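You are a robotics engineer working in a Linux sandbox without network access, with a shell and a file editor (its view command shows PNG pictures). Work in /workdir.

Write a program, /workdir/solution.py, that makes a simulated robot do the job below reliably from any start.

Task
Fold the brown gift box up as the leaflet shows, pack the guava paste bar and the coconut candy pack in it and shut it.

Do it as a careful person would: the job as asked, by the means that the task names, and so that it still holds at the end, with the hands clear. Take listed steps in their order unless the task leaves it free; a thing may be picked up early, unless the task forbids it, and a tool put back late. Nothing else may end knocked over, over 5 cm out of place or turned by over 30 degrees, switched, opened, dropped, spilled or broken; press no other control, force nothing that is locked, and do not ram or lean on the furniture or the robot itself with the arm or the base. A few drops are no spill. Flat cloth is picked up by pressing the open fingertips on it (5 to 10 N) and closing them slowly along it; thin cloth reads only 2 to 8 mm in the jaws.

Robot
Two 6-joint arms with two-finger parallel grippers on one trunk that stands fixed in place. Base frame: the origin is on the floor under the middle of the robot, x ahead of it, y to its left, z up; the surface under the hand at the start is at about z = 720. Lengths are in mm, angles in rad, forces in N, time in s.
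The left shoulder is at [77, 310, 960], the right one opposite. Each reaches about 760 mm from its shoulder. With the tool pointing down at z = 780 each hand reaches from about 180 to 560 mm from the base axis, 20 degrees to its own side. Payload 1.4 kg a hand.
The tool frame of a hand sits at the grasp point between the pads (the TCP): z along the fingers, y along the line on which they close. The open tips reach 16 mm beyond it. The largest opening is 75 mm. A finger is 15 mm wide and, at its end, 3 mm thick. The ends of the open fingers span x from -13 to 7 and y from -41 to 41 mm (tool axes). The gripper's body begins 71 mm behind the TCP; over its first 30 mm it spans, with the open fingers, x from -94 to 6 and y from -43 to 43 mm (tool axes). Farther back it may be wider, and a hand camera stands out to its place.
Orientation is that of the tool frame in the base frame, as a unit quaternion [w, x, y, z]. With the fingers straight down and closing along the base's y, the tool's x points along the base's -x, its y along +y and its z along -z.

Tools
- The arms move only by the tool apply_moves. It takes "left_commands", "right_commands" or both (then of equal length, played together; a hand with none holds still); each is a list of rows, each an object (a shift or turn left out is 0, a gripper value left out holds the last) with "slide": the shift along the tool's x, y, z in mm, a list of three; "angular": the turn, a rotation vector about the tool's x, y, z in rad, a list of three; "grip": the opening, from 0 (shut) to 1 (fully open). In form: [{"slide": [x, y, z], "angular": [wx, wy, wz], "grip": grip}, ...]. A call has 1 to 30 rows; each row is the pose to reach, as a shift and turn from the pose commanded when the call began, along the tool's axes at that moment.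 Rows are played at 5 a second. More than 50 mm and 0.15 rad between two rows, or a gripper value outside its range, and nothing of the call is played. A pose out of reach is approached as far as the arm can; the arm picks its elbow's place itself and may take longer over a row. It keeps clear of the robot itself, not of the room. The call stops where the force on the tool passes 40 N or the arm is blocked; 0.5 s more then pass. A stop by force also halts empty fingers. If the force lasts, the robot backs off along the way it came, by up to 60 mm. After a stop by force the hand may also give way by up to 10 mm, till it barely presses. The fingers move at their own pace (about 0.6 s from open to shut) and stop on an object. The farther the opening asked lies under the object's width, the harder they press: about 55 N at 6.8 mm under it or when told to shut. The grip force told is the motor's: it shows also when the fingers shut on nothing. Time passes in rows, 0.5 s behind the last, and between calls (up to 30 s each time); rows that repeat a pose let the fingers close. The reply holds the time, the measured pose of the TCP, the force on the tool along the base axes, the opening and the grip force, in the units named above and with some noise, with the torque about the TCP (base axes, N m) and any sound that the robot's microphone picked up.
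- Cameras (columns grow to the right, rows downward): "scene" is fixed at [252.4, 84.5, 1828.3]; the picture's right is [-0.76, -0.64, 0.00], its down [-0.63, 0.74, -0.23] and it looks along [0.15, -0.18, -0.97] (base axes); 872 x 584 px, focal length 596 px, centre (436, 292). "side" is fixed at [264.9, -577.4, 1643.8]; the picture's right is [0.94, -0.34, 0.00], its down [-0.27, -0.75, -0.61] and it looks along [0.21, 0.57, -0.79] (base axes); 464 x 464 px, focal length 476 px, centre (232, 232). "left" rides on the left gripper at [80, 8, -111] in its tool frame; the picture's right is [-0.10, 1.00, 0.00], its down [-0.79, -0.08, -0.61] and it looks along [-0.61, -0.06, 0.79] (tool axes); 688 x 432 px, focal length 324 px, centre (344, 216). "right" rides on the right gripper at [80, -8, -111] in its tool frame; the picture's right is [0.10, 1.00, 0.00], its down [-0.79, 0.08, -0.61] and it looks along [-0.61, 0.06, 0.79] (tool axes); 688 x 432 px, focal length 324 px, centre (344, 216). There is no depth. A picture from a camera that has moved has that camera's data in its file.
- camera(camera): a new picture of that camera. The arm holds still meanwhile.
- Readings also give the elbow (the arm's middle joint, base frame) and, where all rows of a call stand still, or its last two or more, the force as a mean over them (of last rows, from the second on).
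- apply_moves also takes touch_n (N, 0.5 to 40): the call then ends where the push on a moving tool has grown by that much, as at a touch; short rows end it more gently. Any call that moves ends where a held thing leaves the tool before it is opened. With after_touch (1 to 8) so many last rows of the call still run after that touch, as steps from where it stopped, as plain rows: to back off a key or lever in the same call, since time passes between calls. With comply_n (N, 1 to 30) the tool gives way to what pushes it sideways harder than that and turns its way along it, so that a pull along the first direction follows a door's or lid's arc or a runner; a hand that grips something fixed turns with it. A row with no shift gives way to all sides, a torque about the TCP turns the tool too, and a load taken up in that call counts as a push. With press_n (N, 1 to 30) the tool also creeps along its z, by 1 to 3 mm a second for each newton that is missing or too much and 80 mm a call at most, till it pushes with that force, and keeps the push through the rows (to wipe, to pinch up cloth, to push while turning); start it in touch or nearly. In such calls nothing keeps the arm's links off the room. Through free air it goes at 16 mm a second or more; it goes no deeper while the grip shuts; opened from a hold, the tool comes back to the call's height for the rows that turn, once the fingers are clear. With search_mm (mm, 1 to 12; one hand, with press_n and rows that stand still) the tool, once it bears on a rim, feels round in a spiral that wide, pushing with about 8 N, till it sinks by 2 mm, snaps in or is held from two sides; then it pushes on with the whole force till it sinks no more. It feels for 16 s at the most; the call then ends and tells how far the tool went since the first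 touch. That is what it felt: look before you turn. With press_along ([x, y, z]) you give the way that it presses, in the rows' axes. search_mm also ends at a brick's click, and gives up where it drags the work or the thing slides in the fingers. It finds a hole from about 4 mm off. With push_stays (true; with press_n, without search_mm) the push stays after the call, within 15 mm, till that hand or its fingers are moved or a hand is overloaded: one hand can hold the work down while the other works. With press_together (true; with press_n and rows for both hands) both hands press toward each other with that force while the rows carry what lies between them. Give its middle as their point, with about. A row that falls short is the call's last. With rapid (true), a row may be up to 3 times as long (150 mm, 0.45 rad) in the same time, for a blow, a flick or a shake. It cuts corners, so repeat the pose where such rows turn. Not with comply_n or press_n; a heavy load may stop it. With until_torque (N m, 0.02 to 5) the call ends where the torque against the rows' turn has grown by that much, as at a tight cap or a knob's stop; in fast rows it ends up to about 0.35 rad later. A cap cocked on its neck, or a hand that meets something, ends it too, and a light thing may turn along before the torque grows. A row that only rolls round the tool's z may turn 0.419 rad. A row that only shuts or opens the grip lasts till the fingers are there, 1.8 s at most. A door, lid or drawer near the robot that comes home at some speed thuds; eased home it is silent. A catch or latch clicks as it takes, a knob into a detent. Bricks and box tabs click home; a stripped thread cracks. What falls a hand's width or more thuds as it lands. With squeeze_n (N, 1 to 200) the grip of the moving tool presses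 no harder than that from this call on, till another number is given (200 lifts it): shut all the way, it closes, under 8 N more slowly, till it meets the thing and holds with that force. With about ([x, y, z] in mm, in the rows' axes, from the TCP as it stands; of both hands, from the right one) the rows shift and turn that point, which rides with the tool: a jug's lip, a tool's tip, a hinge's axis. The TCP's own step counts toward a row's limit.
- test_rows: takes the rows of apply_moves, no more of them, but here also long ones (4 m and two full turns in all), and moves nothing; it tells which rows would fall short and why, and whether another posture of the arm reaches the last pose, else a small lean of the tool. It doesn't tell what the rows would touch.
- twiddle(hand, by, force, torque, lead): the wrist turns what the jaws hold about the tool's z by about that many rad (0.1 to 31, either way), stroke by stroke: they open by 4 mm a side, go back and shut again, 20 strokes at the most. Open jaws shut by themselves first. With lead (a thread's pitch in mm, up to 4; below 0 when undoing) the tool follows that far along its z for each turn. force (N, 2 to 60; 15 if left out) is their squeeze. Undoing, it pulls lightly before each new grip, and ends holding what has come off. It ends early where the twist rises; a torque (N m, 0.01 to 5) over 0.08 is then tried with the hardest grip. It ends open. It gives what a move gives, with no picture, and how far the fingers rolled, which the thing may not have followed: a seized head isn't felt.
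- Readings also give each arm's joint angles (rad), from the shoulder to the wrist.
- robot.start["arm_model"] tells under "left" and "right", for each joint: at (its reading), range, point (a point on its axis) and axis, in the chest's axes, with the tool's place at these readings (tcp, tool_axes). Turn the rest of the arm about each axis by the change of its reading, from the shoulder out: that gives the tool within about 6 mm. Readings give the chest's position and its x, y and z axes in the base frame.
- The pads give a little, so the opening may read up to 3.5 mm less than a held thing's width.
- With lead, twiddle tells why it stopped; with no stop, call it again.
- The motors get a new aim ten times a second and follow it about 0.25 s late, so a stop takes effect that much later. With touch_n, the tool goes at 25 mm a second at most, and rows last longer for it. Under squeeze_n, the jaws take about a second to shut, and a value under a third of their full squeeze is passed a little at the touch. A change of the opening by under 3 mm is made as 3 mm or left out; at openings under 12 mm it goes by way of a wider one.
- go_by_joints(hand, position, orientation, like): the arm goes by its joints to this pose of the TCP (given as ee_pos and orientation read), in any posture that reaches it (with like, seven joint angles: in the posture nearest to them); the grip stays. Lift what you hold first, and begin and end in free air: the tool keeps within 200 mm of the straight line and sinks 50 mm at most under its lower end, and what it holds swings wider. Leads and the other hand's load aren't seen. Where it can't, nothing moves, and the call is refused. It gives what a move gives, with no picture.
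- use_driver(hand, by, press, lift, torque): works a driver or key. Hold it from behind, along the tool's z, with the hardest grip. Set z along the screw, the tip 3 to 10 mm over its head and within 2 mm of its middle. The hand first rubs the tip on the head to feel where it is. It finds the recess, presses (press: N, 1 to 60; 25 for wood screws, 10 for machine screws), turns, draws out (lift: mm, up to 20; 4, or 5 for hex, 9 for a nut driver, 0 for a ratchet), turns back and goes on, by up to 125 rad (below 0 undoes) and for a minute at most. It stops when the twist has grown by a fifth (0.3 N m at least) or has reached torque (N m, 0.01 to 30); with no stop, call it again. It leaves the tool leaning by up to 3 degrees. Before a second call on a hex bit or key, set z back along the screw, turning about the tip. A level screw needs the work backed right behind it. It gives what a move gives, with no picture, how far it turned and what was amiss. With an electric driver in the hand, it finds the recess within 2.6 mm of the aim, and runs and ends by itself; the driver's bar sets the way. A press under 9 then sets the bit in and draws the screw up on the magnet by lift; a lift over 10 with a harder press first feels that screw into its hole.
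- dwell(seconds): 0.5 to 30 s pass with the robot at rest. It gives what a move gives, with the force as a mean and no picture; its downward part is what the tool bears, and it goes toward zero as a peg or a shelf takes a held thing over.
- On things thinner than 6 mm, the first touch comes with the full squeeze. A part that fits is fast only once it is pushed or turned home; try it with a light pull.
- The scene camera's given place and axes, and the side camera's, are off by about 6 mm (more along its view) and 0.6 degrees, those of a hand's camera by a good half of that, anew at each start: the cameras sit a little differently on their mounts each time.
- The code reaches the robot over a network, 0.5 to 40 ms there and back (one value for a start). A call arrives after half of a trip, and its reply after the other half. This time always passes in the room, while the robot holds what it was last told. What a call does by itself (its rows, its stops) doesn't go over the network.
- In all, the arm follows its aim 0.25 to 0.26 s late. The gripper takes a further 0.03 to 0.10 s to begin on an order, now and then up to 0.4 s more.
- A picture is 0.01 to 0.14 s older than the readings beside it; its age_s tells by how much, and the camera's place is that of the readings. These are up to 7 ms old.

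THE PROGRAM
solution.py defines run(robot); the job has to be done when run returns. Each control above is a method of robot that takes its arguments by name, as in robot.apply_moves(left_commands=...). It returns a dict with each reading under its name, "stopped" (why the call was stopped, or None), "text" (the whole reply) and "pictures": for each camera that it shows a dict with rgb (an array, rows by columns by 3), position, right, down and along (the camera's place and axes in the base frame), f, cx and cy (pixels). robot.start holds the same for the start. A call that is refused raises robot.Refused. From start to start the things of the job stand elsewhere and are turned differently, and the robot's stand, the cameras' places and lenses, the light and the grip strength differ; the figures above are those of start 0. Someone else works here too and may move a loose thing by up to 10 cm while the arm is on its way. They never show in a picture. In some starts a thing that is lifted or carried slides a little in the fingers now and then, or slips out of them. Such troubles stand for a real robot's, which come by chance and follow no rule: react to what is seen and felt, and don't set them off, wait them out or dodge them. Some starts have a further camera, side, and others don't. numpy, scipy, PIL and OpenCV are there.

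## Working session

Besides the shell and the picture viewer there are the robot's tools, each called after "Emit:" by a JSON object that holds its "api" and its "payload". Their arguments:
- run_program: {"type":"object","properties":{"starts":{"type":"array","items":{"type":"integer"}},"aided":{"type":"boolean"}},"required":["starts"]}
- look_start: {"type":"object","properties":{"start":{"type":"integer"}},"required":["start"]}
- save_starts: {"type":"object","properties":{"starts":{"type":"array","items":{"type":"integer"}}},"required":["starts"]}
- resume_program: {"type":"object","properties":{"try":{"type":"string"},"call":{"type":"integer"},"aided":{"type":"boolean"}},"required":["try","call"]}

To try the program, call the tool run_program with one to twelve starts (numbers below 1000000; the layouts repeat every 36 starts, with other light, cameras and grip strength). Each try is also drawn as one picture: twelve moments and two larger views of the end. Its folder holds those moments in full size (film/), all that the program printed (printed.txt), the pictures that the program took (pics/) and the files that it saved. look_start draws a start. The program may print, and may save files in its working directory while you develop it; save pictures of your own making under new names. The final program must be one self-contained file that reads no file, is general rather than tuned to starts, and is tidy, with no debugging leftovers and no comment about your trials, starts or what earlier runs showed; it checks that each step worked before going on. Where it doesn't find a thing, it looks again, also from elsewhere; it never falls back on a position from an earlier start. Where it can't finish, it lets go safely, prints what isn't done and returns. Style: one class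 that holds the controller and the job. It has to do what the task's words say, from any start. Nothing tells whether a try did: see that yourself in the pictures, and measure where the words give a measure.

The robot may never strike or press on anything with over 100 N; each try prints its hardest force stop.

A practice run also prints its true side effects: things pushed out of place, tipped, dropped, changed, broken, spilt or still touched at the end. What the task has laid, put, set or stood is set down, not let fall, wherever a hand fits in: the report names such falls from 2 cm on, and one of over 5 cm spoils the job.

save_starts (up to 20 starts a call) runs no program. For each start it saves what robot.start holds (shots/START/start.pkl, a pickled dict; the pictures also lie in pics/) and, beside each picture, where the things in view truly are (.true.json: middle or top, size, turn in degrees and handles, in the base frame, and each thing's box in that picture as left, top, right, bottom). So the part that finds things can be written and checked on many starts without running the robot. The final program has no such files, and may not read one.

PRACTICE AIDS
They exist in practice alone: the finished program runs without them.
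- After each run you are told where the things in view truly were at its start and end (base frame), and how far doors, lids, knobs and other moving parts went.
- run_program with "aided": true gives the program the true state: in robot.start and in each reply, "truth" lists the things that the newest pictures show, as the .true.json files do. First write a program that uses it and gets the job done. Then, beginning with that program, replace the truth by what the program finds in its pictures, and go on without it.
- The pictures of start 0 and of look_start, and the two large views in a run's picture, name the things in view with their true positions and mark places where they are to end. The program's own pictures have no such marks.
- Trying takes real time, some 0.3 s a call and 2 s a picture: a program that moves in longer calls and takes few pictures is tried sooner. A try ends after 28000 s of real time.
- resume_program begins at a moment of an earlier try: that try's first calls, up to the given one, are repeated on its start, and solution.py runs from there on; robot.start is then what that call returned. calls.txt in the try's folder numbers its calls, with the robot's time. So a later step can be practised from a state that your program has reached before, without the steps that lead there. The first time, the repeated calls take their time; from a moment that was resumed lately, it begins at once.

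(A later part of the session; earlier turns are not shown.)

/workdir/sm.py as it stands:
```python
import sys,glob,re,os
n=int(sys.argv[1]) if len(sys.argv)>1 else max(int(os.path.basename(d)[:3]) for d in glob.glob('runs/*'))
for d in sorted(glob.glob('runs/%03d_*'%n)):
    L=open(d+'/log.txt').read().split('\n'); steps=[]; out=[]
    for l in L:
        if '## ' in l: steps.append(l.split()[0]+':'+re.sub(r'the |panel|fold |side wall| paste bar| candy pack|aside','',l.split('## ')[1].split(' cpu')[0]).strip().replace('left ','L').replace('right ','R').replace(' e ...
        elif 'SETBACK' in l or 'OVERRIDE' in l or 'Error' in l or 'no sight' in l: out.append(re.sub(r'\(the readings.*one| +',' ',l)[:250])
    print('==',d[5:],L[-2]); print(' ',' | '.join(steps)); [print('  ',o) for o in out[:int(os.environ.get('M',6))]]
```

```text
truly, at the end (base frame, mm): brown gift box middle [387.0, 41.0, 721.0], turned -41.0 degrees; guava paste bar middle [345.0, 490.0, 730.0], turned 3.0 degrees; brown gift box inside top [389.0, 44.0, 723.0], turned -41.0 degrees; coconut candy pack middle [508.0, -234.0, 729.0], turned 44.0 degrees; brown gift box left lid wing middle [420.0, 231.0, 721.0], turned to 0.0 degrees (shut 90.0, open 0.0); brown gift box left inner wall middle [245.0, 166.0, 721.0], turned to -0.0 degrees (shut 90.0, open 0.0); brown gift box left back ear middle [360.0, 173.0, 721.0], turned to 0.0 degrees (shut 90.0, open 0.0); brown gift box left wall top middle [270.0, 144.0, 721.0], turned to -0.0 degrees (shut 90.0, open 0.0); brown gift box left outer wall middle [297.0, 121.0, 721.0], turned to -0.0 degrees (shut 90.0, open 0.0); brown gift box tuck flap middle [547.0, 223.0, 721.0], turned to -0.0 degrees (shut 90.0, open 0.0)
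truly, parts that move: brown gift box left lid wing turns from 90 (shut) to 0 (open) degrees: 0 at the start, 0 to 0 on the way, 0 at the end; brown gift box left back ear turns from 90 (shut) to 0 (open) degrees: 0 at the start, 0 to 0 on the way, 0 at the end; brown gift box lid turns from 90 (shut) to 0 (open) degrees: -0 at the start, -0 to -0 on the way, -0 at the end; brown gift box back wall turns from 90 (shut) to 0 (open) degrees: -0 at the start, -0 to -0 on the way, -0 at the end; brown gift box tuck flap turns from 90 (shut) to 0 (open) degrees: -0 at the start, -0 to -0 on the way, -0 at the end; brown gift box left outer wall turns from 90 (shut) to 0 (open) degrees: -0 at the start, -0 to -0 on the way, -0 at the end; brown gift box left wall top turns from 90 (shut) to 0 (open) degrees: -0 at the start, -0 to -0 on the way, -0 at the end; brown gift box left inner wall turns from 90 (shut) to 0 (open) degrees: -0 at the start, -0 to -0 on the way, -0 at the end

start 10: the program ran to its end; ended at 579 s after 343 calls; force stops 0; side effects: none; picture: runs/069_start10/film.png
truly, at the start (base frame, mm): brown gift box middle [446.0, -78.0, 721.0], turned -106.0 degrees; guava paste bar middle [681.0, 137.0, 730.0], turned -170.0 degrees; brown gift box inside top [450.0, -79.0, 723.0], turned -106.0 degrees; coconut candy pack middle [597.0, -360.0, 729.0], turned 147.0 degrees; brown gift box right inner wall middle [394.0, -259.0, 721.0], turned to -0.0 degrees (shut 90.0, open 0.0); brown gift box right wall top middle [404.0, -227.0, 721.0], turned to -0.0 degrees (shut 90.0, open 0.0); brown gift box right outer wall middle [413.0, -193.0, 721.0], turned to -0.0 degrees (shut 90.0, open 0.0)
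truly, at the end (base frame, mm): brown gift box middle [415.0, 9.0, 721.0], turned -89.0 degrees; guava paste bar middle [536.0, 417.0, 730.0], turned -179.0 degrees; brown gift box inside top [419.0, 9.0, 723.0], turned -89.0 degrees; coconut candy pack middle [521.0, -476.0, 729.0], turned -179.0 degrees; brown gift box left inner wall middle [412.0, 198.0, 722.0], turned to 0.0 degrees (shut 90.0, open 0.0); brown gift box left lid wing middle [478.0, 110.0, 833.0], turned to -1.3 degrees (shut 90.0, open 0.0); brown gift box left wall top middle [413.0, 164.0, 722.0], turned to -0.0 degrees (shut 90.0, open 0.0); brown gift box right lid wing middle [481.0, -90.0, 833.0], turned to 0.4 degrees (shut 90.0, open 0.0); brown gift box left front ear middle [362.0, 116.0, 752.0], turned to 0.0 degrees (shut 90.0, open 0.0); brown gift box right wall top middle [416.0, -76.0, 784.0], turned to 94.7 degrees (shut 90.0, open 0.0); brown gift box left outer wall middle [413.0, 129.0, 722.0], turned to 0.3 degrees (shut 90.0, open 0.0); brown gift box right outer wall middle [416.0, -79.0, 753.0], turned to 89.6 degrees (shut 90.0, open 0.0); brown gift box left back ear middle [480.0, 113.0, 751.0], turned to -39.3 degrees (shut 90.0, open 0.0); brown gift box right inner wall middle [416.0, -72.0, 753.0], turned to 84.6 degrees (shut 90.0, open 0.0); brown gift box right back ear middle [446.0, -76.0, 752.0], turned to 89.4 degrees (shut 90.0, open 0.0); brown gift box tuck flap middle [489.0, 10.0, 909.0], turned to 16.4 degrees (shut 90.0, open 0.0)
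truly, parts that move: brown gift box right inner wall turns from 90 (shut) to 0 (open) degrees: -0 at the start, -0 to 105.6 on the way, 84.6 at the end; brown gift box right wall top turns from 90 (shut) to 0 (open) degrees: -0 at the start, -0 to 99.2 on the way, 94.7 at the end; brown gift box right outer wall turns from 90 (shut) to 0 (open) degrees: -0 at the start, -0.7 to 90.4 on the way, 89.6 at the end; brown gift box right front ear turns from 90 (shut) to 0 (open) degrees: -0 at the start, -0 to 151.6 on the way, 89.4 at the end; brown gift box right back ear turns from 90 (shut) to 0 (open) degrees: 0 at the start, -72.1 to 144.1 on the way, 89.4 at the end; brown gift box front wall turns from 90 (shut) to 0 (open) degrees: 0 at the start, 0 to 91 on the way, 90 at the end; brown gift box left front ear turns from 90 (shut) to 0 (open) degrees: -0 at the start, -0 to -0 on the way, 0 at the end; brown gift box left outer wall turns from 90 (shut) to 0 (open) degrees: -0 at the start, -0 to 0.8 on the way, 0.3 at the end
Not done: could not fold the left back ear panel.

start 19: the program ran to its end; ended at 483 s after 281 calls; force stops 0; side effects: none; picture: runs/069_start19/film.png
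truly, at the start (base frame, mm): brown gift box middle [337.0, 17.0, 721.0], turned -71.0 degrees; guava paste bar middle [584.0, 294.0, 730.0], turned 7.0 degrees; brown gift box inside top [341.0, 19.0, 723.0], turned -71.0 degrees; coconut candy pack middle [570.0, -366.0, 729.0], turned -40.0 degrees; brown gift box left inner wall middle [276.0, 196.0, 721.0], turned to -0.0 degrees (shut 90.0, open 0.0); brown gift box left wall top middle [287.0, 164.0, 721.0], turned to -0.0 degrees (shut 90.0, open 0.0); brown gift box right inner wall middle [398.0, -161.0, 721.0], turned to -0.0 degrees (shut 90.0, open 0.0); brown gift box left outer wall middle [298.0, 131.0, 721.0], turned to -0.0 degrees (shut 90.0, open 0.0); brown gift box left back ear middle [379.0, 145.0, 721.0], turned to 0.0 degrees (shut 90.0, open 0.0)
truly, at the end (base frame, mm): brown gift box middle [430.0, -3.0, 721.0], turned -90.0 degrees; guava paste bar middle [584.0, 294.0, 730.0], turned 7.0 degrees; brown gift box inside top [434.0, -3.0, 723.0], turned -90.0 degrees; coconut candy pack middle [570.0, -366.0, 729.0], turned -40.0 degrees; brown gift box left wall top middle [430.0, 124.0, 774.0], turned to 49.0 degrees (shut 90.0, open 0.0); brown gift box right inner wall middle [431.0, -191.0, 723.0], turned to -0.0 degrees (shut 90.0, open 0.0); brown gift box left inner wall middle [430.0, 95.0, 788.0], turned to 60.2 degrees (shut 90.0, open 0.0); brown gift box left lid wing middle [502.0, 98.0, 832.0], turned to -0.6 degrees (shut 90.0, open 0.0); brown gift box right wall top middle [431.0, -157.0, 722.0], turned to 0.3 degrees (shut 90.0, open 0.0); brown gift box right lid wing middle [503.0, -102.0, 832.0], turned to -1.2 degrees (shut 90.0, open 0.0); brown gift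 box left outer wall middle [430.0, 105.0, 746.0], turned to 51.7 degrees (shut 90.0, open 0.0); brown gift box right front ear middle [361.0, -110.0, 745.0], turned to 0.1 degrees (shut 90.0, open 0.0); brown gift box left front ear middle [377.0, 86.0, 759.0], turned to 79.1 degrees (shut 90.0, open 0.0); brown gift box right outer wall middle [431.0, -123.0, 722.0], turned to 0.5 degrees (shut 90.0, open 0.0); brown gift box right back ear middle [492.0, -109.0, 750.0], turned to -11.2 degrees (shut 90.0, open 0.0); brown gift box left back ear middle [464.0, 84.0, 755.0], turned to 86.3 degrees (shut 90.0, open 0.0)
truly, parts that move: brown gift box left inner wall turns from 90 (shut) to 0 (open) degrees: -0 at the start, -0 to 110.1 on the way, 60.2 at the end; brown gift box left wall top turns from 90 (shut) to 0 (open) degrees: -0 at the start, -0 to 99.9 on the way, 49 at the end; brown gift box right inner wall turns from 90 (shut) to 0 (open) degrees: -0 at the start, -0 to -0 on the way, -0 at the end; brown gift box left outer wall turns from 90 (shut) to 0 (open) degrees: -0 at the start, -0 to 90.4 on the way, 51.7 at the end; brown gift box left back ear turns from 90 (shut) to 0 (open) degrees: 0 at the start, -33.2 to 147.6 on the way, 86.3 at the end; brown gift box left lid wing turns from 90 (shut) to 0 (open) degrees: 0 at the start, -0.6 to 0.2 on the way, -0.6 at the end; brown gift box right wall top turns from 90 (shut) to 0 (open) degrees: -0 at the start, -0 to 0.5 on the way, 0.3 at the end; brown gift box left front ear turns from 90 (shut) to 0 (open) degrees: -0 at the start, -0 to 152.5 on the way, 79.1 at the end
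Not done: could not lock the left side wall.

start 2: the program ran to its end; ended at 549 s after 331 calls; force stops 0; side effects: none; picture: runs/069_start2/film.png
truly, at the start (base frame, mm): brown gift box middle [471.0, -177.0, 721.0], turned 136.0 degrees; guava paste bar middle [426.0, 210.0, 730.0], turned 43.0 degrees; brown gift box inside top [469.0, -180.0, 723.0], turned 136.0 degrees; coconut candy pack middle [481.0, -487.0, 729.0], turned -155.0 degrees; brown gift box tuck flap middle [303.0, -351.0, 721.0], turned to -0.0 degrees (shut 90.0, open 0.0); brown gift box lid middle [357.0, -295.0, 721.0], turned to -0.0 degrees (shut 90.0, open 0.0); brown gift box left lid wing middle [429.0, -365.0, 721.0], turned to 0.0 degrees (shut 90.0, open 0.0); brown gift box right lid wing middle [285.0, -226.0, 721.0], turned to 0.0 degrees (shut 90.0, open 0.0); brown gift box back wall middle [414.0, -237.0, 721.0], turned to -0.0 degrees (shut 90.0, open 0.0); brown gift box left back ear middle [492.0, -311.0, 721.0], turned to 0.0 degrees (shut 90.0, open 0.0)
truly, at the end (base frame, mm): brown gift box middle [415.0, 8.0, 721.0], turned -88.0 degrees; guava paste bar middle [424.0, 409.0, 730.0], turned 0.0 degrees; brown gift box inside top [419.0, 8.0, 723.0], turned -88.0 degrees; coconut candy pack middle [481.0, -487.0, 729.0], turned -155.0 degrees; brown gift box left inner wall middle [409.0, 197.0, 722.0], turned to -0.0 degrees (shut 90.0, open 0.0); brown gift box left lid wing middle [474.0, 110.0, 833.0], turned to -1.3 degrees (shut 90.0, open 0.0); brown gift box left wall top middle [410.0, 163.0, 722.0], turned to -0.0 degrees (shut 90.0, open 0.0); brown gift box right lid wing middle [480.0, -90.0, 833.0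], turned to 0.0 degrees (shut 90.0, open 0.0); brown gift box left front ear middle [360.0, 114.0, 752.0], turned to 0.0 degrees (shut 90.0, open 0.0); brown gift box right wall top middle [417.0, -77.0, 784.0], turned to 93.9 degrees (shut 90.0, open 0.0); brown gift box left outer wall middle [411.0, 128.0, 722.0], turned to 0.3 degrees (shut 90.0, open 0.0); brown gift box left back ear middle [477.0, 113.0, 752.0], turned to -39.3 degrees (shut 90.0, open 0.0); brown gift box right outer wall middle [417.0, -80.0, 753.0], turned to 89.6 degrees (shut 90.0, open 0.0); brown gift box right front ear middle [388.0, -78.0, 752.0], turned to 89.4 degrees (shut 90.0, open 0.0); brown gift box right inner wall middle [417.0, -73.0, 753.0], turned to 85.4 degrees (shut 90.0, open 0.0); brown gift box right back ear middle [446.0, -76.0, 752.0], turned to 89.5 degrees (shut 90.0, open 0.0)
truly, parts that move: brown gift box tuck flap turns from 90 (shut) to 0 (open) degrees: -0 at the start, -0 to 43.5 on the way, 16.9 at the end; brown gift box lid turns from 90 (shut) to 0 (open) degrees: -0 at the start, -29.9 to 12.1 on the way, -12.3 at the end; brown gift box left lid wing turns from 90 (shut) to 0 (open) degrees: 0 at the start, -1.9 to 0 on the way, -1.3 at the end; brown gift box right lid wing turns from 90 (shut) to 0 (open) degrees: 0 at the start, 0 to 0 on the way, 0 at the end; brown gift box back wall turns from 90 (shut) to 0 (open) degrees: -0 at the start, -0 to 159.4 on the way, 89.9 at the end; brown gift box left back ear turns from 90 (shut) to 0 (open) degrees: 0 at the start, -72.3 to 0 on the way, -39.3 at the end; brown gift box right back ear turns from 90 (shut) to 0 (open) degrees: 0 at the start, -72.3 to 150.4 on the way, 89.5 at the end;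 brown gift box left outer wall turns from 90 (shut) to 0 (open) degrees: -0 at the start, -0 to 0.5 on the way, 0.3 at the end
Not done: could not fold the left back ear panel.

start 29: the program ran to its end; ended at 872 s after 533 calls; force stops 0; side effects: none; picture: runs/069_start29/film.png
truly, at the start (base frame, mm): brown gift box middle [357.0, -162.0, 721.0], turned -92.0 degrees; guava paste bar middle [321.0, 199.0, 730.0], turned 20.0 degrees; brown gift box inside top [361.0, -162.0, 723.0], turned -92.0 degrees; coconut candy pack middle [339.0, -466.0, 729.0], turned -54.0 degrees; brown gift box left front ear middle [280.0, -51.0, 721.0], turned to -0.0 degrees (shut 90.0, open 0.0); brown gift box left wall top middle [363.0, -7.0, 721.0], turned to -0.0 degrees (shut 90.0, open 0.0); brown gift box left inner wall middle [365.0, 27.0, 721.0], turned to -0.0 degrees (shut 90.0, open 0.0); brown gift box left outer wall middle [362.0, -42.0, 721.0], turned to -0.0 degrees (shut 90.0, open 0.0); brown gift box right inner wall middle [350.0, -350.0, 721.0], turned to -0.0 degrees (shut 90.0, open 0.0); brown gift box right wall top middle [351.0, -316.0, 721.0], turned to -0.0 degrees (shut 90.0, open 0.0); brown gift box right outer wall middle [353.0, -282.0, 721.0], turned to -0.0 degrees (shut 90.0, open 0.0); brown gift box right front ear middle [272.0, -266.0, 721.0], turned to -0.0 degrees (shut 90.0, open 0.0); brown gift box front wall middle [275.0, -159.0, 721.0], turned to 0.0 degrees (shut 90.0, open 0.0); brown gift box right back ear middle [435.0, -272.0, 721.0], turned to 0.0 degrees (shut 90.0, open 0.0); brown gift box left back ear middle [443.0, -57.0, 721.0], turned to 0.0 degrees (shut 90.0, open 0.0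); brown gift box right lid wing middle [518.0, -268.0, 721.0], turned to 0.0 degrees (shut 90.0, open 0.0)
truly, at the end (base frame, mm): brown gift box middle [414.0, -4.0, 721.0], turned -90.0 degrees; guava paste bar middle [417.0, -8.0, 733.0], turned -90.0 degrees; brown gift box inside top [418.0, -4.0, 723.0], turned -90.0 degrees; coconut candy pack middle [417.0, -4.0, 752.0], turned 90.0 degrees; brown gift box right wall top middle [414.0, -89.0, 784.0], turned to 94.5 degrees (shut 90.0, open 0.0); brown gift box left wall top middle [415.0, 81.0, 784.0], turned to 94.4 degrees (shut 90.0, open 0.0); brown gift box right outer wall middle [414.0, -93.0, 753.0], turned to 89.6 degrees (shut 90.0, open 0.0); brown gift box right front ear middle [384.0, -89.0, 752.0], turned to 89.5 degrees (shut 90.0, open 0.0); brown gift box right inner wall middle [414.0, -86.0, 753.0], turned to 84.8 degrees (shut 90.0, open 0.0); brown gift box right lid wing middle [414.0, -78.0, 762.0], turned to 97.4 degrees (shut 90.0, open 0.0); brown gift box right back ear middle [442.0, -90.0, 751.0], turned to 89.5 degrees (shut 90.0, open 0.0); brown gift box left outer wall middle [415.0, 84.0, 753.0], turned to 89.6 degrees (shut 90.0, open 0.0); brown gift box left front ear middle [386.0, 81.0, 752.0], turned to 89.5 degrees (shut 90.0, open 0.0); brown gift box left inner wall middle [415.0, 77.0, 753.0], turned to 84.9 degrees (shut 90.0, open 0.0); brown gift box left lid wing middle [415.0, 71.0, 762.0], turned to 94.2 degrees (shut 90.0, open 0.0); brown gift box left back ear middle [443.0, 81.0, 751.0], turned to 89.5 degrees (shut 90.0, open 0.0)
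truly, parts that move: brown gift box left front ear turns from 90 (shut) to 0 (open) degrees: -0 at the start, -0 to 153.3 on the way, 89.5 at the end; brown gift box left wall top turns from 90 (shut) to 0 (open) degrees: -0 at the start, -0 to 99.5 on the way, 94.4 at the end; brown gift box left inner wall turns from 90 (shut) to 0 (open) degrees: -0 at the start, -0 to 105.4 on the way, 84.9 at the end; brown gift box left outer wall turns from 90 (shut) to 0 (open) degrees: -0 at the start, -0 to 90.4 on the way, 89.6 at the end; brown gift box right inner wall turns from 90 (shut) to 0 (open) degrees: -0 at the start, -0 to 107.8 on the way, 84.8 at the end; brown gift box right wall top turns from 90 (shut) to 0 (open) degrees: -0 at the start, -0 to 98.6 on the way, 94.5 at the end; brown gift box right outer wall turns from 90 (shut) to 0 (open) degrees: -0 at the start, -0 to 90.4 on the way, 89.6 at the end; brown gift box right front ear turns from 90 (shut) to 0 (open) degrees: -0 at the start, -0 to 155 on the way, 89.5 at the end
Trying again to pack the guava paste bar: the guava paste bar is not in the fingers.
The box is folded, packed and shut.

start 17: the program ran to its end; ended at 583 s after 348 calls; force stops 0; side effects: none; picture: runs/069_start17/film.png
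truly, at the start (base frame, mm): brown gift box middle [448.0, 0.0, 721.0], turned 0.0 degrees; guava paste bar middle [489.0, 355.0, 730.0], turned 16.0 degrees; brown gift box inside top [448.0, 4.0, 723.0], turned 0.0 degrees; coconut candy pack middle [376.0, -320.0, 729.0], turned 54.0 degrees; brown gift box tuck flap middle [446.0, 242.0, 721.0], turned to -0.0 degrees (shut 90.0, open 0.0); brown gift box left lid wing middle [347.0, 164.0, 721.0], turned to 0.0 degrees (shut 90.0, open 0.0); brown gift box lid middle [447.0, 164.0, 721.0], turned to -0.0 degrees (shut 90.0, open 0.0)
truly, at the end (base frame, mm): brown gift box middle [420.0, -2.0, 721.0], turned -91.0 degrees; guava paste bar middle [492.0, 488.0, 730.0], turned 0.0 degrees; brown gift box inside top [424.0, -2.0, 723.0], turned -91.0 degrees; coconut candy pack middle [374.0, -404.0, 729.0], turned 0.0 degrees; brown gift box right inner wall middle [418.0, -191.0, 722.0], turned to -0.0 degrees (shut 90.0, open 0.0); brown gift box right lid wing middle [485.0, -103.0, 833.0], turned to -1.3 degrees (shut 90.0, open 0.0); brown gift box right wall top middle [418.0, -157.0, 722.0], turned to -0.0 degrees (shut 90.0, open 0.0); brown gift box left lid wing middle [487.0, 97.0, 833.0], turned to 0.0 degrees (shut 90.0, open 0.0); brown gift box right front ear middle [367.0, -109.0, 752.0], turned to 0.0 degrees (shut 90.0, open 0.0); brown gift box left wall top middle [422.0, 83.0, 784.0], turned to 94.7 degrees (shut 90.0, open 0.0); brown gift box right outer wall middle [419.0, -122.0, 722.0], turned to 0.5 degrees (shut 90.0, open 0.0); brown gift box right back ear middle [485.0, -106.0, 751.0], turned to -39.7 degrees (shut 90.0, open 0.0); brown gift box left outer wall middle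 [422.0, 86.0, 753.0], turned to 89.6 degrees (shut 90.0, open 0.0); brown gift box left front ear middle [392.0, 83.0, 752.0], turned to 89.4 degrees (shut 90.0, open 0.0); brown gift box left inner wall middle [421.0, 79.0, 753.0], turned to 84.6 degrees (shut 90.0, open 0.0); brown gift box left back ear middle [451.0, 82.0, 752.0], turned to 89.4 degrees (shut 90.0, open 0.0)
truly, parts that move: brown gift box tuck flap turns from 90 (shut) to 0 (open) degrees: -0 at the start, -0 to 42.5 on the way, 16.4 at the end; brown gift box left lid wing turns from 90 (shut) to 0 (open) degrees: 0 at the start, 0 to 0 on the way, 0 at the end; brown gift box lid turns from 90 (shut) to 0 (open) degrees: -0 at the start, -30.9 to 12 on the way, -12.9 at the end; brown gift box left back ear turns from 90 (shut) to 0 (open) degrees: 0 at the start, -72.9 to 147.6 on the way, 89.4 at the end; brown gift box left outer wall turns from 90 (shut) to 0 (open) degrees: -0 at the start, -0 to 90.4 on the way, 89.6 at the end; brown gift box left wall top turns from 90 (shut) to 0 (open) degrees: -0 at the start, -0 to 99.4 on the way, 94.7 at the end; brown gift box left inner wall turns from 90 (shut) to 0 (open) degrees: -0 at the start, -0 to 108 on the way, 84.6 at the end; brown gift box back wall turns from 90 (shut) to 0 (open) degrees: -0 at the start, -0 to 159.6 on the way, 88.7 at the end
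Not done: could not fold the right back ear panel.

start 6: the program ran to its end; ended at 581 s after 348 calls; force stops 0; side effects: none; picture: runs/069_start6/film.png
truly, at the start (base frame, mm): brown gift box middle [452.0, -65.0, 721.0], turned 60.0 degrees; guava paste bar middle [503.0, 244.0, 730.0], turned -75.0 degrees; brown gift box inside top [449.0, -63.0, 723.0], turned 60.0 degrees; coconut candy pack middle [455.0, -285.0, 729.0], turned 118.0 degrees; brown gift box right lid wing middle [359.0, 103.0, 721.0], turned to 0.0 degrees (shut 90.0, open 0.0); brown gift box lid middle [309.0, 16.0, 721.0], turned to -0.0 degrees (shut 90.0, open 0.0); brown gift box tuck flap middle [242.0, 55.0, 721.0], turned to -0.0 degrees (shut 90.0, open 0.0); brown gift box right back ear middle [435.0, 69.0, 721.0], turned to 0.0 degrees (shut 90.0, open 0.0); brown gift box back wall middle [380.0, -24.0, 721.0], turned to -0.0 degrees (shut 90.0, open 0.0); brown gift box left lid wing middle [260.0, -71.0, 721.0], turned to 0.0 degrees (shut 90.0, open 0.0); brown gift box right outer wall middle [512.0, 40.0, 721.0], turned to -0.0 degrees (shut 90.0, open 0.0); brown gift box left back ear middle [328.0, -118.0, 721.0], turned to 0.0 degrees (shut 90.0, open 0.0); brown gift box right wall top middle [529.0, 70.0, 721.0], turned to -0.0 degrees (shut 90.0, open 0.0); brown gift box right inner wall middle [546.0, 100.0, 721.0], turned to -0.0 degrees (shut 90.0, open 0.0); brown gift box left outer wall middle [393.0, -169.0, 721.0], turned to -0.0 degrees (shut 90.0, open 0.0); brown gift box right front ear middle [576.0, -11.0, 721.0], turned to -0.0 degrees (shut 90.0, open 0.0)
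truly, at the end (base frame, mm): brown gift box middle [436.0, 6.0, 721.0], turned -89.0 degrees; guava paste bar middle [494.0, 490.0, 730.0], turned 1.0 degrees; brown gift box inside top [440.0, 6.0, 723.0], turned -89.0 degrees; coconut candy pack middle [465.0, -403.0, 729.0], turned -179.0 degrees; brown gift box right inner wall middle [438.0, -183.0, 722.0], turned to -0.0 degrees (shut 90.0, open 0.0); brown gift box left lid wing middle [497.0, 107.0, 833.0], turned to 0.0 degrees (shut 90.0, open 0.0); brown gift box right wall top middle [438.0, -149.0, 722.0], turned to -0.0 degrees (shut 90.0, open 0.0); brown gift box right lid wing middle [500.0, -94.0, 833.0], turned to -1.3 degrees (shut 90.0, open 0.0); brown gift box right front ear middle [385.0, -103.0, 752.0], turned to 0.0 degrees (shut 90.0, open 0.0); brown gift box left wall top middle [435.0, 91.0, 784.0], turned to 94.0 degrees (shut 90.0, open 0.0); brown gift box right outer wall middle [437.0, -114.0, 722.0], turned to 0.5 degrees (shut 90.0, open 0.0); brown gift box left outer wall middle [434.0, 94.0, 753.0], turned to 89.6 degrees (shut 90.0, open 0.0); brown gift box left front ear middle [405.0, 90.0, 752.0], turned to 89.4 degrees (shut 90.0, open 0.0); brown gift box left inner wall middle [435.0, 87.0, 753.0], turned to 85.3 degrees (shut 90.0, open 0.0); brown gift box right back ear middle [503.0, -96.0, 751.0], turned to -39.1 degrees (shut 90.0, open 0.0); brown gift box left back ear middle [464.0, 91.0, 752.0], turned to 89.4 degrees (shut 90.0, open 0.0)
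truly, parts that move: brown gift box right lid wing turns from 90 (shut) to 0 (open) degrees: 0 at the start, -1.5 to 0 on the way, -1.3 at the end; brown gift box lid turns from 90 (shut) to 0 (open) degrees: -0 at the start, -29.7 to 13.7 on the way, -12.2 at the end; brown gift box tuck flap turns from 90 (shut) to 0 (open) degrees: -0 at the start, -0 to 43 on the way, 16.7 at the end; brown gift box right back ear turns from 90 (shut) to 0 (open) degrees: 0 at the start, -71.9 to 0 on the way, -39.1 at the end; brown gift box back wall turns from 90 (shut) to 0 (open) degrees: -0 at the start, -0 to 159.2 on the way, 89.7 at the end; brown gift box left lid wing turns from 90 (shut) to 0 (open) degrees: 0 at the start, 0 to 0 on the way, 0 at the end; brown gift box right outer wall turns from 90 (shut) to 0 (open) degrees: -0 at the start, -0 to 0.8 on the way, 0.5 at the end; brown gift box left back ear turns from 90 (shut) to 0 (open) degrees: 0 at the start, -71.9 to 147.6 on the way, 89.4 at the end
Not done: could not fold the right back ear panel.
```

```bash
cd /workdir; M=4 python sm.py 69 | cut -c1-420; tail -5 runs/069_start21/log.txt | cut -c1-250; tail -3 runs/069_start21/printed.txt
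```

```text
== 069_start0 257  434 END cpu 73
  0:find blank | 36:move guava | 48:move guava | 48:move guava | 63:turn blank | 74:turn blank | 84:calibrate arms | 130:front | 144:tuck | 158:back | 185:LbackE | 225:LbackE | 237:LbackE
    43 62 SETBACK the guava paste bar is not in the fingers in ['park', 'pick', 'carry_pack', 'check_hold']
    68 118 SETBACK a move was stopped: stopped in row 27 (left hand): the arm was blocked (hand on something outside); the commanded pose is now the measured one in ['stroke', 'move_hands', 'play', 'play']
== 069_start10 343  578 END cpu 55
  0:find blank | 36:move guava | 51:move coconut | 66:turn blank | 76:turn blank | 86:calibrate arms | 132:front | 146:tuck | 160:back | 188:RbackE | 228:RfrontE | 240:lock right | 284:LbackE | 311:LbackE | 323:LbackE
    96 150 no sighting left
== 069_start17 348  582 END cpu 54
  0:find blank | 36:move guava | 51:move coconut | 66:turn blank | 76:calibrate arms | 122:front | 136:front | 150:tuck | 164:back | 192:LbackE | 232:LfrontE | 244:lock left | 289:RbackE | 316:RbackE | 328:RbackE
== 069_start18 353  597 END cpu 54
  0:find blank | 36:move guava | 43:move guava | 58:move coconut | 73:turn blank | 83:turn blank | 93:calibrate arms | 139:front | 153:tuck | 167:back | 195:LbackE | 235:LfrontE | 247:lock left | 294:RbackE | 321:RbackE | 333:RbackE
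== 069_start19 281  482 END cpu 59
  0:find blank | 36:turn blank | 46:turn blank | 56:turn blank | 66:calibrate arms | 112:front | 126:tuck | 140:back | 167:LbackE | 207:LfrontE | 219:lock left | 263:lock left | 268:lock left
== 069_start2 331  548 END cpu 54
  0:find blank | 36:move guava | 51:turn blank | 61:turn blank | 71:calibrate arms | 117:front | 131:tuck | 145:back | 173:RbackE | 213:RfrontE | 225:lock right | 272:LbackE | 299:LbackE | 311:LbackE
== 069_start21  38   51    pack guava left 0.69 [321.8 363.1 165.2] err[ 3.8 -3.9 -0.8]
  0:find blank | 36:move guava
== 069_start24 384  644 END cpu 57
  0:find blank | 36:move guava | 51:move coconut | 66:turn blank | 76:calibrate arms | 122:front | 136:tuck | 150:back | 178:RbackE | 218:RfrontE | 230:lock right | 272:LbackE | 299:LfrontE | 311:lock left | 341:lock left | 371:lock left
== 069_start26 530  859 END cpu 69
  0:find blank | 36:move guava | 51:move coconut | 66:turn blank | 78:turn blank | 88:turn blank | 98:calibrate arms | 141:front | 155:tuck | 169:back | 196:LbackE | 236:LfrontE | 248:lock left | 294:RbackE | 321:RfrontE | 333:lock right | 363:tuck | 376:pack guava | 402:pack coconut | 423:Rwing | 455:Lwing | 492:shut lid
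    72 114 SETBACK a move was stopped: stopped in row 3 (right hand): the arm was blocked (hand on something outside); the commanded pose is now the measured one in ['stroke', 'move_hands', 'play', 'play']
   111 176 no sighting left
== 069_start29 533  872 END cpu 62
  0:find blank | 36:move guava | 51:turn blank | 61:turn blank | 71:turn blank | 81:calibrate arms | 127:front | 141:tuck | 155:back | 182:RbackE | 222:RfrontE | 234:lock right | 277:LbackE | 304:LfrontE | 316:lock left | 346:tuck | 359:pack guava | 376:move guava | 383:pack guava | 404:pack coconut | 425:Rwing | 457:Lwing | 494:shut lid
    18 24 no sighting left
   371 636 SETBACK the guava paste bar is not in the fingers in ['pack', 'pick', 'carry_pack', 'check_hold']
== 069_start6 348  580 END cpu 55
  0:find blank | 36:move guava | 51:move coconut | 66:turn blank | 76:turn blank | 86:calibrate arms | 132:front | 146:tuck | 160:back | 188:LbackE | 228:LfrontE | 240:lock left | 286:RbackE | 316:RbackE | 328:RbackE
== 069_start7 400  676 END cpu 69
  0:find blank | 36:move guava | 53:move coconut | 70:turn blank | 80:turn blank | 90:turn blank | 100:calibrate arms | 146:front | 158:front | 173:tuck | 187:tuck | 202:tuck | 216:back | 244:RbackE | 284:RfrontE | 296:lock right | 341:LbackE | 368:LbackE | 380:LbackE
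   135 198 no sighting right
   153 232 SETBACK a move was stopped: stopped in row 18 (right hand): the force on the tool passed its limit at 40 N   in ['on_flat', 'pinch_up', 'move', 'move_hands', 'play', 'play']
 36   48     box err [ 0.6 -4.6 -1.2] scene [-2.   3.7  3.3] [-0.2 -0.3  0.4]
 36   48    table {'front': 176.0, 'sides': [-564.0, 632.0], 'leaflet': [644.0, -208.0, 244.0]}
 36   48 ck 36
 36   48   ## move the guava paste bar aside cpu 6
 38   51    pack guava left 0.69 [321.8 363.1 165.2] err[ 3.8 -3.9 -0.8]
```

```bash
cd /workdir; tail -4 runs/069_start21/calls.txt | cut -c1-300; ls -la runs/069_start21 runs/069_start21/rec | head -30; dmesg 2>/dev/null | tail -3; free -m; df -h . | tail -1; for s in 2 0; do sed -n '/## fold the back/,$p' runs/069_start$s/log.txt | cut -c1-210 | sed 's/Lstrip.*Rfe=..//' ; done
```

```text
48 66.3 s apply_moves
49 67.5 s apply_moves
50 69.1 s apply_moves
51 69.2 s camera
runs/069_start21:
total 1576
drwxr-xr-x  5 agent agent    4096 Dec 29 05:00 .
drwxr-xr-x 88 agent agent    4096 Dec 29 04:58 ..
-rw-r--r--  1 agent agent     971 Jan  1  1970 calls.txt
drwxr-xr-x  2 agent agent    4096 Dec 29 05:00 film
-rw-r--r--  1 agent agent 1580810 Jan  1  1970 film.png
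-rw-r--r--  1 agent agent     901 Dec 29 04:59 log.txt
drwxr-xr-x  2 agent agent    4096 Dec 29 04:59 pics
-rw-r--r--  1 agent agent       0 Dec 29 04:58 printed.txt
drwxr-xr-x  2 agent agent    4096 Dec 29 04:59 rec
-rw-r--r--  1 agent agent      86 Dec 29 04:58 solution.py

runs/069_start21/rec:
total 30024
drwxr-xr-x 2 agent agent    4096 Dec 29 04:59 .
drwxr-xr-x 5 agent agent    4096 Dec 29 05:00 ..
-rw-r--r-- 1 agent agent 7997864 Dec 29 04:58 ck0.pkl
-rw-r--r-- 1 agent agent 5575479 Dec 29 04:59 ck36.pkl
-rw-r--r-- 1 agent agent 1604555 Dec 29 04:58 obs003.pkl
-rw-r--r-- 1 agent agent 1605459 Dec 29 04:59 obs036.pkl
-rw-r--r-- 1 agent agent 1622920 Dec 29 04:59 obs051.pkl
-rw-r--r-- 1 agent agent  988005 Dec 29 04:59 pack038.pkl
-rw-r--r-- 1 agent agent  970495 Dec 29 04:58 sight006.pkl
-rw-r--r-- 1 agent agent  970496 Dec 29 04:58 sight009.pkl
-rw-r--r-- 1 agent agent  970521 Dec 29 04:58 sight012.pkl
-rw-r--r-- 1 agent agent  970521 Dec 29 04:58 sight015.pkl
-rw-r--r-- 1 agent agent  970523 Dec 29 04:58 sight018.pkl
-rw-r--r-- 1 agent agent  970729 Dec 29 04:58 sight022.pkl
-rw-r--r-- 1 agent agent  971074 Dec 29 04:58 sight025.pkl
               total        used        free      shared  buff/cache   available
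Mem:            3984         351        2958          13         902        3632
Swap:              0           0           0
/dev/vda        252G  6.3G   75G   8% /
145  221 ## fold the back panel cpu 25
150  227   obs raise_back/look_again [394.3   5.5 178. ] l[1.  1.6 0.4] r[ 1.3 -1.3  0.3] err[ 2.6 -2.8 -0.1] tuck=20 front=24
173  268   obs raise_back [394.1   5.1 177.9] l[0.2 2.5 0.4] r[-0.3 -0.   1.3] err[ 2.4 -3.3 -0.4] tuck=17(-5) lid=-13 back=93 Lbe=-39 Rbe=-39 front=24
173  268 ck 173
173  268 ## fold the right back ear panel cpu 31
176  275   obs hold_box/grip_wall/look_again [394.3   4.9 177.9] l[1.8 1.5 1.4] err[ 2.5 -3.3 -0.2] lid=-13 back=93 Lbe=-39 front=24(-3)
188  297   obs fold_ear/hold_box/release_box [ 443.5   -2.8 -122.3] l[3.9 2.2 2. ] err[ 3.  -3.8 -0.3] tuck=17 lid=-13 Rbe=-39
191  302   obs hold_box/grip_wall/look_again [ 443.    -2.7 -122.2] l[0.3 0.7 0.6] err[ 2.5 -3.7 -0.4] lid=-13 back=85 Lbe=-39 front=45
201  319   obs fold_ear/hold_box [422.8   0.3 -89.5] r[ 0.7 -0.2  2. ] err[ 2.3 -3.7 -0.5] tuck=17 lid=-12 back=85 Lbe=-39 front=89
204  321   obs fold_ear/look_again [422.9   0.2 -89.5] r[ 0.8 -1.3  1. ] err[ 2.4 -3.8 -0.5] back=85 Lbe=-39 Rbe=-39 front=89
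213  340   obs fold_ear [422.9   0.4 -89.5] r[ 0.3 -0.5  1.2] err[ 2.4 -3.6 -0.5] lid=-12 back=80 Lbe=-39 Rbe=88 front=89
213  340 ck 213
213  340 ## fold the right front ear panel cpu 35
216  345   obs fold_ear/look_again [422.7   0.8 -89.5] r[ 1.6 -1.  -0.9] err[ 2.2 -3.2 -0.5] back=80 Lbe=-39 Rbe=88 front=89
225  365   obs fold_ear [422.9   0.5 -89.5] r[ 0.2 -0.5  1.3] err[ 2.4 -3.5 -0.5] lid=-12 back=80 Lbe=-39 Rbe=88 Rfe=90 front=89
225  365 ck 225
225  365 ## lock the right side wall cpu 36
228  368   obs build_side/raise_side/look_again [423.    0.4 -89.4] r[-0.2 -1.7 -0.7] err[ 2.5 -3.6 -0.5] back=80 Lbe=-39 Rfe=90 front=89
244  401   obs build_side/raise_side/look_again [417.7   5.7 -88.8] r[-0.  -1.4  0.4] err[ 2.2 -3.7 -0.4] lid=-12 back=90 Lbe=-38 Rfe=90 front=91
258  422    !! ['stopped in row 6 (right hand): the held thing left the tool; the commanded pose is now the measured one']
259  424    !! ['stopped in row 6 (right hand): the held thing left the tool; the commanded pose is now the measured one']
260  427    !! ['stopped in row 8 (right hand): the held thing left the tool; the commanded pose is now the measured one']
269  448    !! ['heard: click']
272  452   obs build_side [421.    3.1 -89.7] r[-0.7 -0.3  2.2] err[ 2.4 -3.5 -0.1] lid=-12 back=90 Lbe=-38 Rstrip=95(-7) Rinner=85(+7) Rfe=90 front=90
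272  452 ck 272
272  452 ## fold the left back ear panel cpu 38
277  460   obs fold_ear/hold_box/release_box [418.9   3.8 -89.3] l[2.3 0.3 1.8] err[ 1.9 -2.7 -0.3] Lbe=-38 Rbe=89 Rstrip=94(-6) Rinner=85(+7) Router=90 Rfe=89
280  464   obs hold_box/grip_wall/look_again [418.9   4.6 -89.3] r[-0.7  0.4  1.6] err[ 1.9 -2.1 -0.5] tuck=17 lid=-12 back=90 Rbe=89 Rstrip=94(-6) Rinner=85(+7) Router=90 Rfe=89 front=89
287  472   obs fold_ear/hold_box [416.5   6.  -89.1] l[1.2 0.9 2.4] err[ 2.  -2.3 -0.7] tuck=17 lid=-12 back=90 Rbe=90 Rstrip=94(-6) Rinner=85(+7) Router=90 Rfe=90 front=90
290  474   obs fold_ear/look_again [416.3   6.1 -89.2] l[ 0.2 -1.5  2.2] err[ 1.8 -2.2 -0.8] back=90 Lbe=-38 Rbe=90 Rstrip=94(-6) Rinner=85(+7) Router=90 Rfe=90 front=90
299  494   obs fold_ear [416.4   6.  -89.1] l[1.6 1.4 2.1] err[ 1.9 -2.2 -0.7] tuck=17 lid=-12 back=90 Rbe=89 Rstrip=94(-6) Rinner=85(+7) Router=90 Rfe=89 front=90
299  494 ## fold the left back ear panel cpu 41
302  497   obs fold_ear/look_again [416.2   6.  -89.2] l[ 0.3 -1.6  2.6] err[ 1.7 -2.2 -0.8] back=90 Lbe=-39 Rbe=89 Rstrip=94(-6) Rinner=85(+7) Router=90 Rfe=89 front=90
311  517   obs fold_ear [416.2   6.  -89.1] l[1.5 1.4 2.4] err[ 1.7 -2.3 -0.8] tuck=17 lid=-12 back=90 Rbe=89 Rstrip=94(-6) Rinner=85(+7) Router=90 Rfe=89 front=90
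311  517 ## fold the left back ear panel cpu 43
314  520   obs fold_ear/look_again [416.1   6.  -89.2] l[ 1.4 -1.9  2.1] err[ 1.6 -2.2 -0.8] back=90 Lbe=-39 Rbe=89 Rstrip=94(-6) Rinner=85(+7) Router=90 Rfe=89 front=90
323  540   obs fold_ear [416.1   6.  -89.1] l[1.3 1.4 2.3] err[ 1.6 -2.3 -0.8] tuck=17 lid=-12 back=90 Rbe=89 Rstrip=94(-6) Rinner=85(+7) Router=90 Rfe=89 front=90
328  548   obs let_go/release_box [416.5   5.1 -88.8] r[-1.  -0.2  2.9] err[ 2.  -3.4 -0.8] Lbe=-39 Rbe=90 Rstrip=94(-6) Rinner=85(+7) Router=90 Rfe=89
331  548   obs let_go/recover/back_off [416.5   5.1 -88.8] l[2.2 0.8 1.4] r[-1.   0.   2.8] err[ 2.  -3.4 -0.8] Lbe=-39 Rbe=90 Rstrip=94(-6) Rinner=85(+7) Router=90 Rfe=89
331  548 END cpu 54
158  259 ## fold the back panel cpu 40
163  265   obs raise_back/look_again [382.9  -6.9  -3.4] l[-1.5  0.1  0.5] r[-0.   0.8  0.4] err[ 1.4 -1.6 -0.3] front=26 tuck=21
185  305   obs raise_back [382.9  -6.6  -3.4] l[0.3 0.2 1. ] r[-0.4  1.2  0.7] err[ 1.6 -1.1 -0.3] front=26 back=90 Lbe=-28 Rbe=-28 lid=-7 tuck=17
185  305 ck 185
185  305 ## fold the left back ear panel cpu 46
188  312   obs hold_box/grip_wall/look_again [383.1  -6.2  -3.4] r[-0.8 -0.6 -1.1] err[ 1.8 -0.7 -0.4] front=26 back=90 Rbe=-28 lid=-7
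200  335   obs fold_ear/hold_box/release_box [443.1  -0.3 -58.1] r[-1.9  1.2  1.4] err[ 1.6 -1.3 -0.1] Lbe=-28 lid=-7 tuck=17(+5)
203  340   obs hold_box/grip_wall/look_again [442.7  -0.4 -58.1] r[-0.5  1.6 -0.3] err[ 1.3 -0.9 -0.3] front=44 back=86 Rbe=-28 lid=-7 tuck=17(+3)
213  357   obs fold_ear/hold_box [422.8  -3.  -90.1] l[0.2 0.1 0.8] err[ 1.5 -1.  -0.1] front=89 back=83 Rbe=-28 lid=-7 tuck=17(+3)
216  360   obs fold_ear/look_again [422.9  -3.  -90.1] l[ 0.4 -1.6  1.3] err[ 1.7 -1.  -0.1] front=89 back=83 Lbe=-28 Rbe=-28
225  380   obs fold_ear [422.9  -3.1 -90.4] l[ 0.4 -0.3  1.9] err[ 1.4 -0.8 -0.1] front=90 back=76 Lbe=68 Rbe=-26 lid=-7
225  380 ## fold the left back ear panel cpu 51
228  384   obs fold_ear/look_again [422.9  -3.2 -90.4] l[-0.6 -1.8  0.4] err[ 1.4 -1.2 -0.1] front=90 back=76 Lbe=68 Rbe=-26
237  402   obs fold_ear [422.9  -3.2 -90.4] l[ 0.4 -0.2  1.9] err[ 1.4 -0.9 -0.2] front=90 back=75 Lbe=74 Rbe=-24 lid=-7
237  402 ## fold the left back ear panel cpu 53
240  406   obs fold_ear/look_again [423.   -3.4 -90.4] l[-0.4 -1.9  0.2] err[ 1.5 -1.1 -0.2] front=90 back=75 Lbe=74 Rbe=-24
249  424   obs fold_ear [423.   -3.2 -90.5] l[ 0.  -0.2  1.8] err[ 1.5 -0.7 -0.1] front=90 back=75 Lbe=74 Rbe=-23 lid=-7
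254  434   obs let_go/release_box [423.1  -2.7 -90.1] r[ 0.3 -0.6  3.1] err[ 2.1 -1.2 -0.1] Lbe=74 Rbe=-23
257  434   obs let_go/recover/back_off [423.2  -2.8 -90.1] l[ 0.7 -0.6  1.7] r[ 0.4 -0.5  2.7] err[ 2.2 -1.3 -0.1] Lbe=74 Rbe=-23
257  434 END cpu 73
```

```bash
cd /workdir; for s in 19; do sed -n '/## fold the back/,$p' runs/069_start$s/log.txt | cut -c1-250 | grep -v "hold_box\|ck \|let_go" | sed 's/\] [lr]\[.*err/] err/' ; done; sed -n '/## lock the left/,$p' runs/069_start24/log.txt | cut -c1-300 | grep -v "hold_box\|ck \|let_go" | sed 's/ R[a-z]*=[-0-9]*\(([-+0-9]*)\)\?//g'; for s in 0 2 6 7 10 17 18 19 24 26 29; do echo $s $(grep -h "obs raise_back \|obs fold_ear \|obs build_side/raise_side/look_again" runs/069_start$s/log.txt | head -5 | grep -o " back=[0-9]*\|.be=[-0-9]*" | tr '\n' ' '); done
```

```text
145  227   obs raise_back/look_again [370.4  -6.7  -0.8] err[-5.6  1.8  0.2] front=25 tuck=20
198  319   obs fold_ear/look_again [420.2  -0.  -89.9] err[-6.5  2.7  0.1] Lbe=-15 back=80 front=89 Rbe=-15
207  338   obs fold_ear [420.3  -0.1 -89.9] err[-6.5  2.6  0.1] Lbe=86 back=73 front=89 Rbe=-15
207  338 ## fold the left front ear panel cpu 34
210  342   obs fold_ear/look_again [420.4  -0.6 -89.8] err[-6.3  2.2  0.2] Lbe=86 back=73 front=89 Rbe=-15
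219  362   obs fold_ear [420.4  -0.3 -90. ] err[-6.4  2.4  0. ] Lbe=86 Lfe=90 back=73 front=90 Rbe=-15
222  366   obs build_side/raise_side/look_again [420.3  -0.2 -90. ] err[-6.4  2.6 -0. ] Lfe=90(-3) back=73 front=90 Rbe=-15
238  398   obs build_side/raise_side/look_again [420.4  -3.  -90.5] err[-6.4  2.5  0.1] Louter=18 Lfe=90(-3) back=87 front=90 Rbe=-11(-4)
263  445   obs build_side [420.3  -1.6 -90.6] err[-6.2  4.  -0.2] Linner=108(-16) Lstrip=70(+17) Lfe=90 back=84 front=90 Rbe=-11
268  458   obs build_side [420.4  -1.8 -90.6] err[-6.2  3.9 -0.2] Linner=107(-9) Lstrip=70(+16) Lfe=90(-5) back=84 front=90 Rbe=-11
273  473   obs build_side [420.5  -1.9 -90.6] err[-6.1  3.8 -0.1] Linner=106(-8) Lstrip=70(+14) Lfe=90(-7) back=84 front=90 Rbe=-11
281  482 END cpu 59
314  515   obs build_side/raise_side/look_again [416.2   8.7 -88.5] l[ 1.  -3.4 -0.8] err[ 2.9 -1.3 -0.4] front=90 Lfe=91(-3) back=89 lid=-13
341  566   obs build_side [418.5   1.4 -89. ] l[ 2.9 -0.7  2.6] err[ 3.  -1.9 -0.6] front=89 Lfe=89 back=89 lid=-13 Lbe=88 Linner=64(+24)
344  570   obs build_side/raise_side/look_again [418.5   1.9 -89.2] l[ 1.7 -2.8  0.6] err[ 3.  -1.6 -0.9] front=89 Lfe=89 Louter=52 back=89 lid=-13 Lstrip=53(-25)
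371  623   obs build_side [413.3   7.6 -88.2] l[ 1.6 -0.7  1.2] err[ 2.9 -0.7 -0.7] front=90 Lfe=90(-6) back=89 lid=-14 Lstrip=70(+24) Linner=108(-12)
376  636   obs build_side [413.5   7.5 -88.3] l[ 1.9 -1.   1.1] err[ 3.1 -0.8 -0.8] front=90 Lfe=90(-8) back=89 lid=-14 Lstrip=70(+23) Linner=107(-10)
384  644 END cpu 57
0 back=90 Lbe=-28 Rbe=-28 back=76 Lbe=68 Rbe=-26 back=75 Lbe=74 Rbe=-24 back=75 Lbe=74 Rbe=-23
2 back=93 Lbe=-39 Rbe=-39 back=80 Lbe=-39 Rbe=88 back=80 Lbe=-39 Rbe=88 back=80 Lbe=-39 back=90 Lbe=-38
6 Rbe=-39 back=93 Lbe=-39 Rbe=-39 back=80 Lbe=86 Rbe=-39 back=80 Lbe=86 Rbe=-39 back=80 Rbe=-38 back=90
7 Lbe=-40 back=94 Rbe=-40 Lbe=-40 back=81 Rbe=87 Lbe=-40 back=81 Rbe=87 Lbe=-40 back=81 Lbe=-38 back=90
10 Rbe=-39 back=93 Lbe=-39 Rbe=84 back=80 Lbe=-39 Rbe=84 back=80 Lbe=-39 back=80 Lbe=-39 back=88 Lbe=-38
17 Lbe=-40 back=93 Rbe=-40 Lbe=86 back=80 Rbe=-39 Lbe=86 back=80 Rbe=-39 back=80 Rbe=-39 back=89 Rbe=-38
18 Lbe=-40 back=94 Rbe=-40 Lbe=86 back=80 Rbe=-40 Lbe=86 back=80 Rbe=-40 back=80 Rbe=-40 back=90 Rbe=-40
19 Lbe=-15 back=87 Rbe=-15 Lbe=86 back=73 Rbe=-15 Lbe=86 back=73 Rbe=-15 back=73 Rbe=-15 back=87 Rbe=-11
24 Rbe=-40 back=93 Lbe=-40 Rbe=85 back=80 Lbe=-39 Rbe=85 back=80 Lbe=-39 back=80 Lbe=-39 back=88 Lbe=-39
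26 Rbe=-37 back=93 Lbe=-37 Rbe=-37 back=80 Lbe=78 Rbe=-36 back=80 Lbe=78 Rbe=-36 back=80 Rbe=-36 back=86
29 Rbe=-23 Lbe=-23 back=89 Rbe=86 Lbe=-22 back=75 Rbe=86 Lbe=-22 back=75 Lbe=-22 back=75 Lbe=-20 back=89
```

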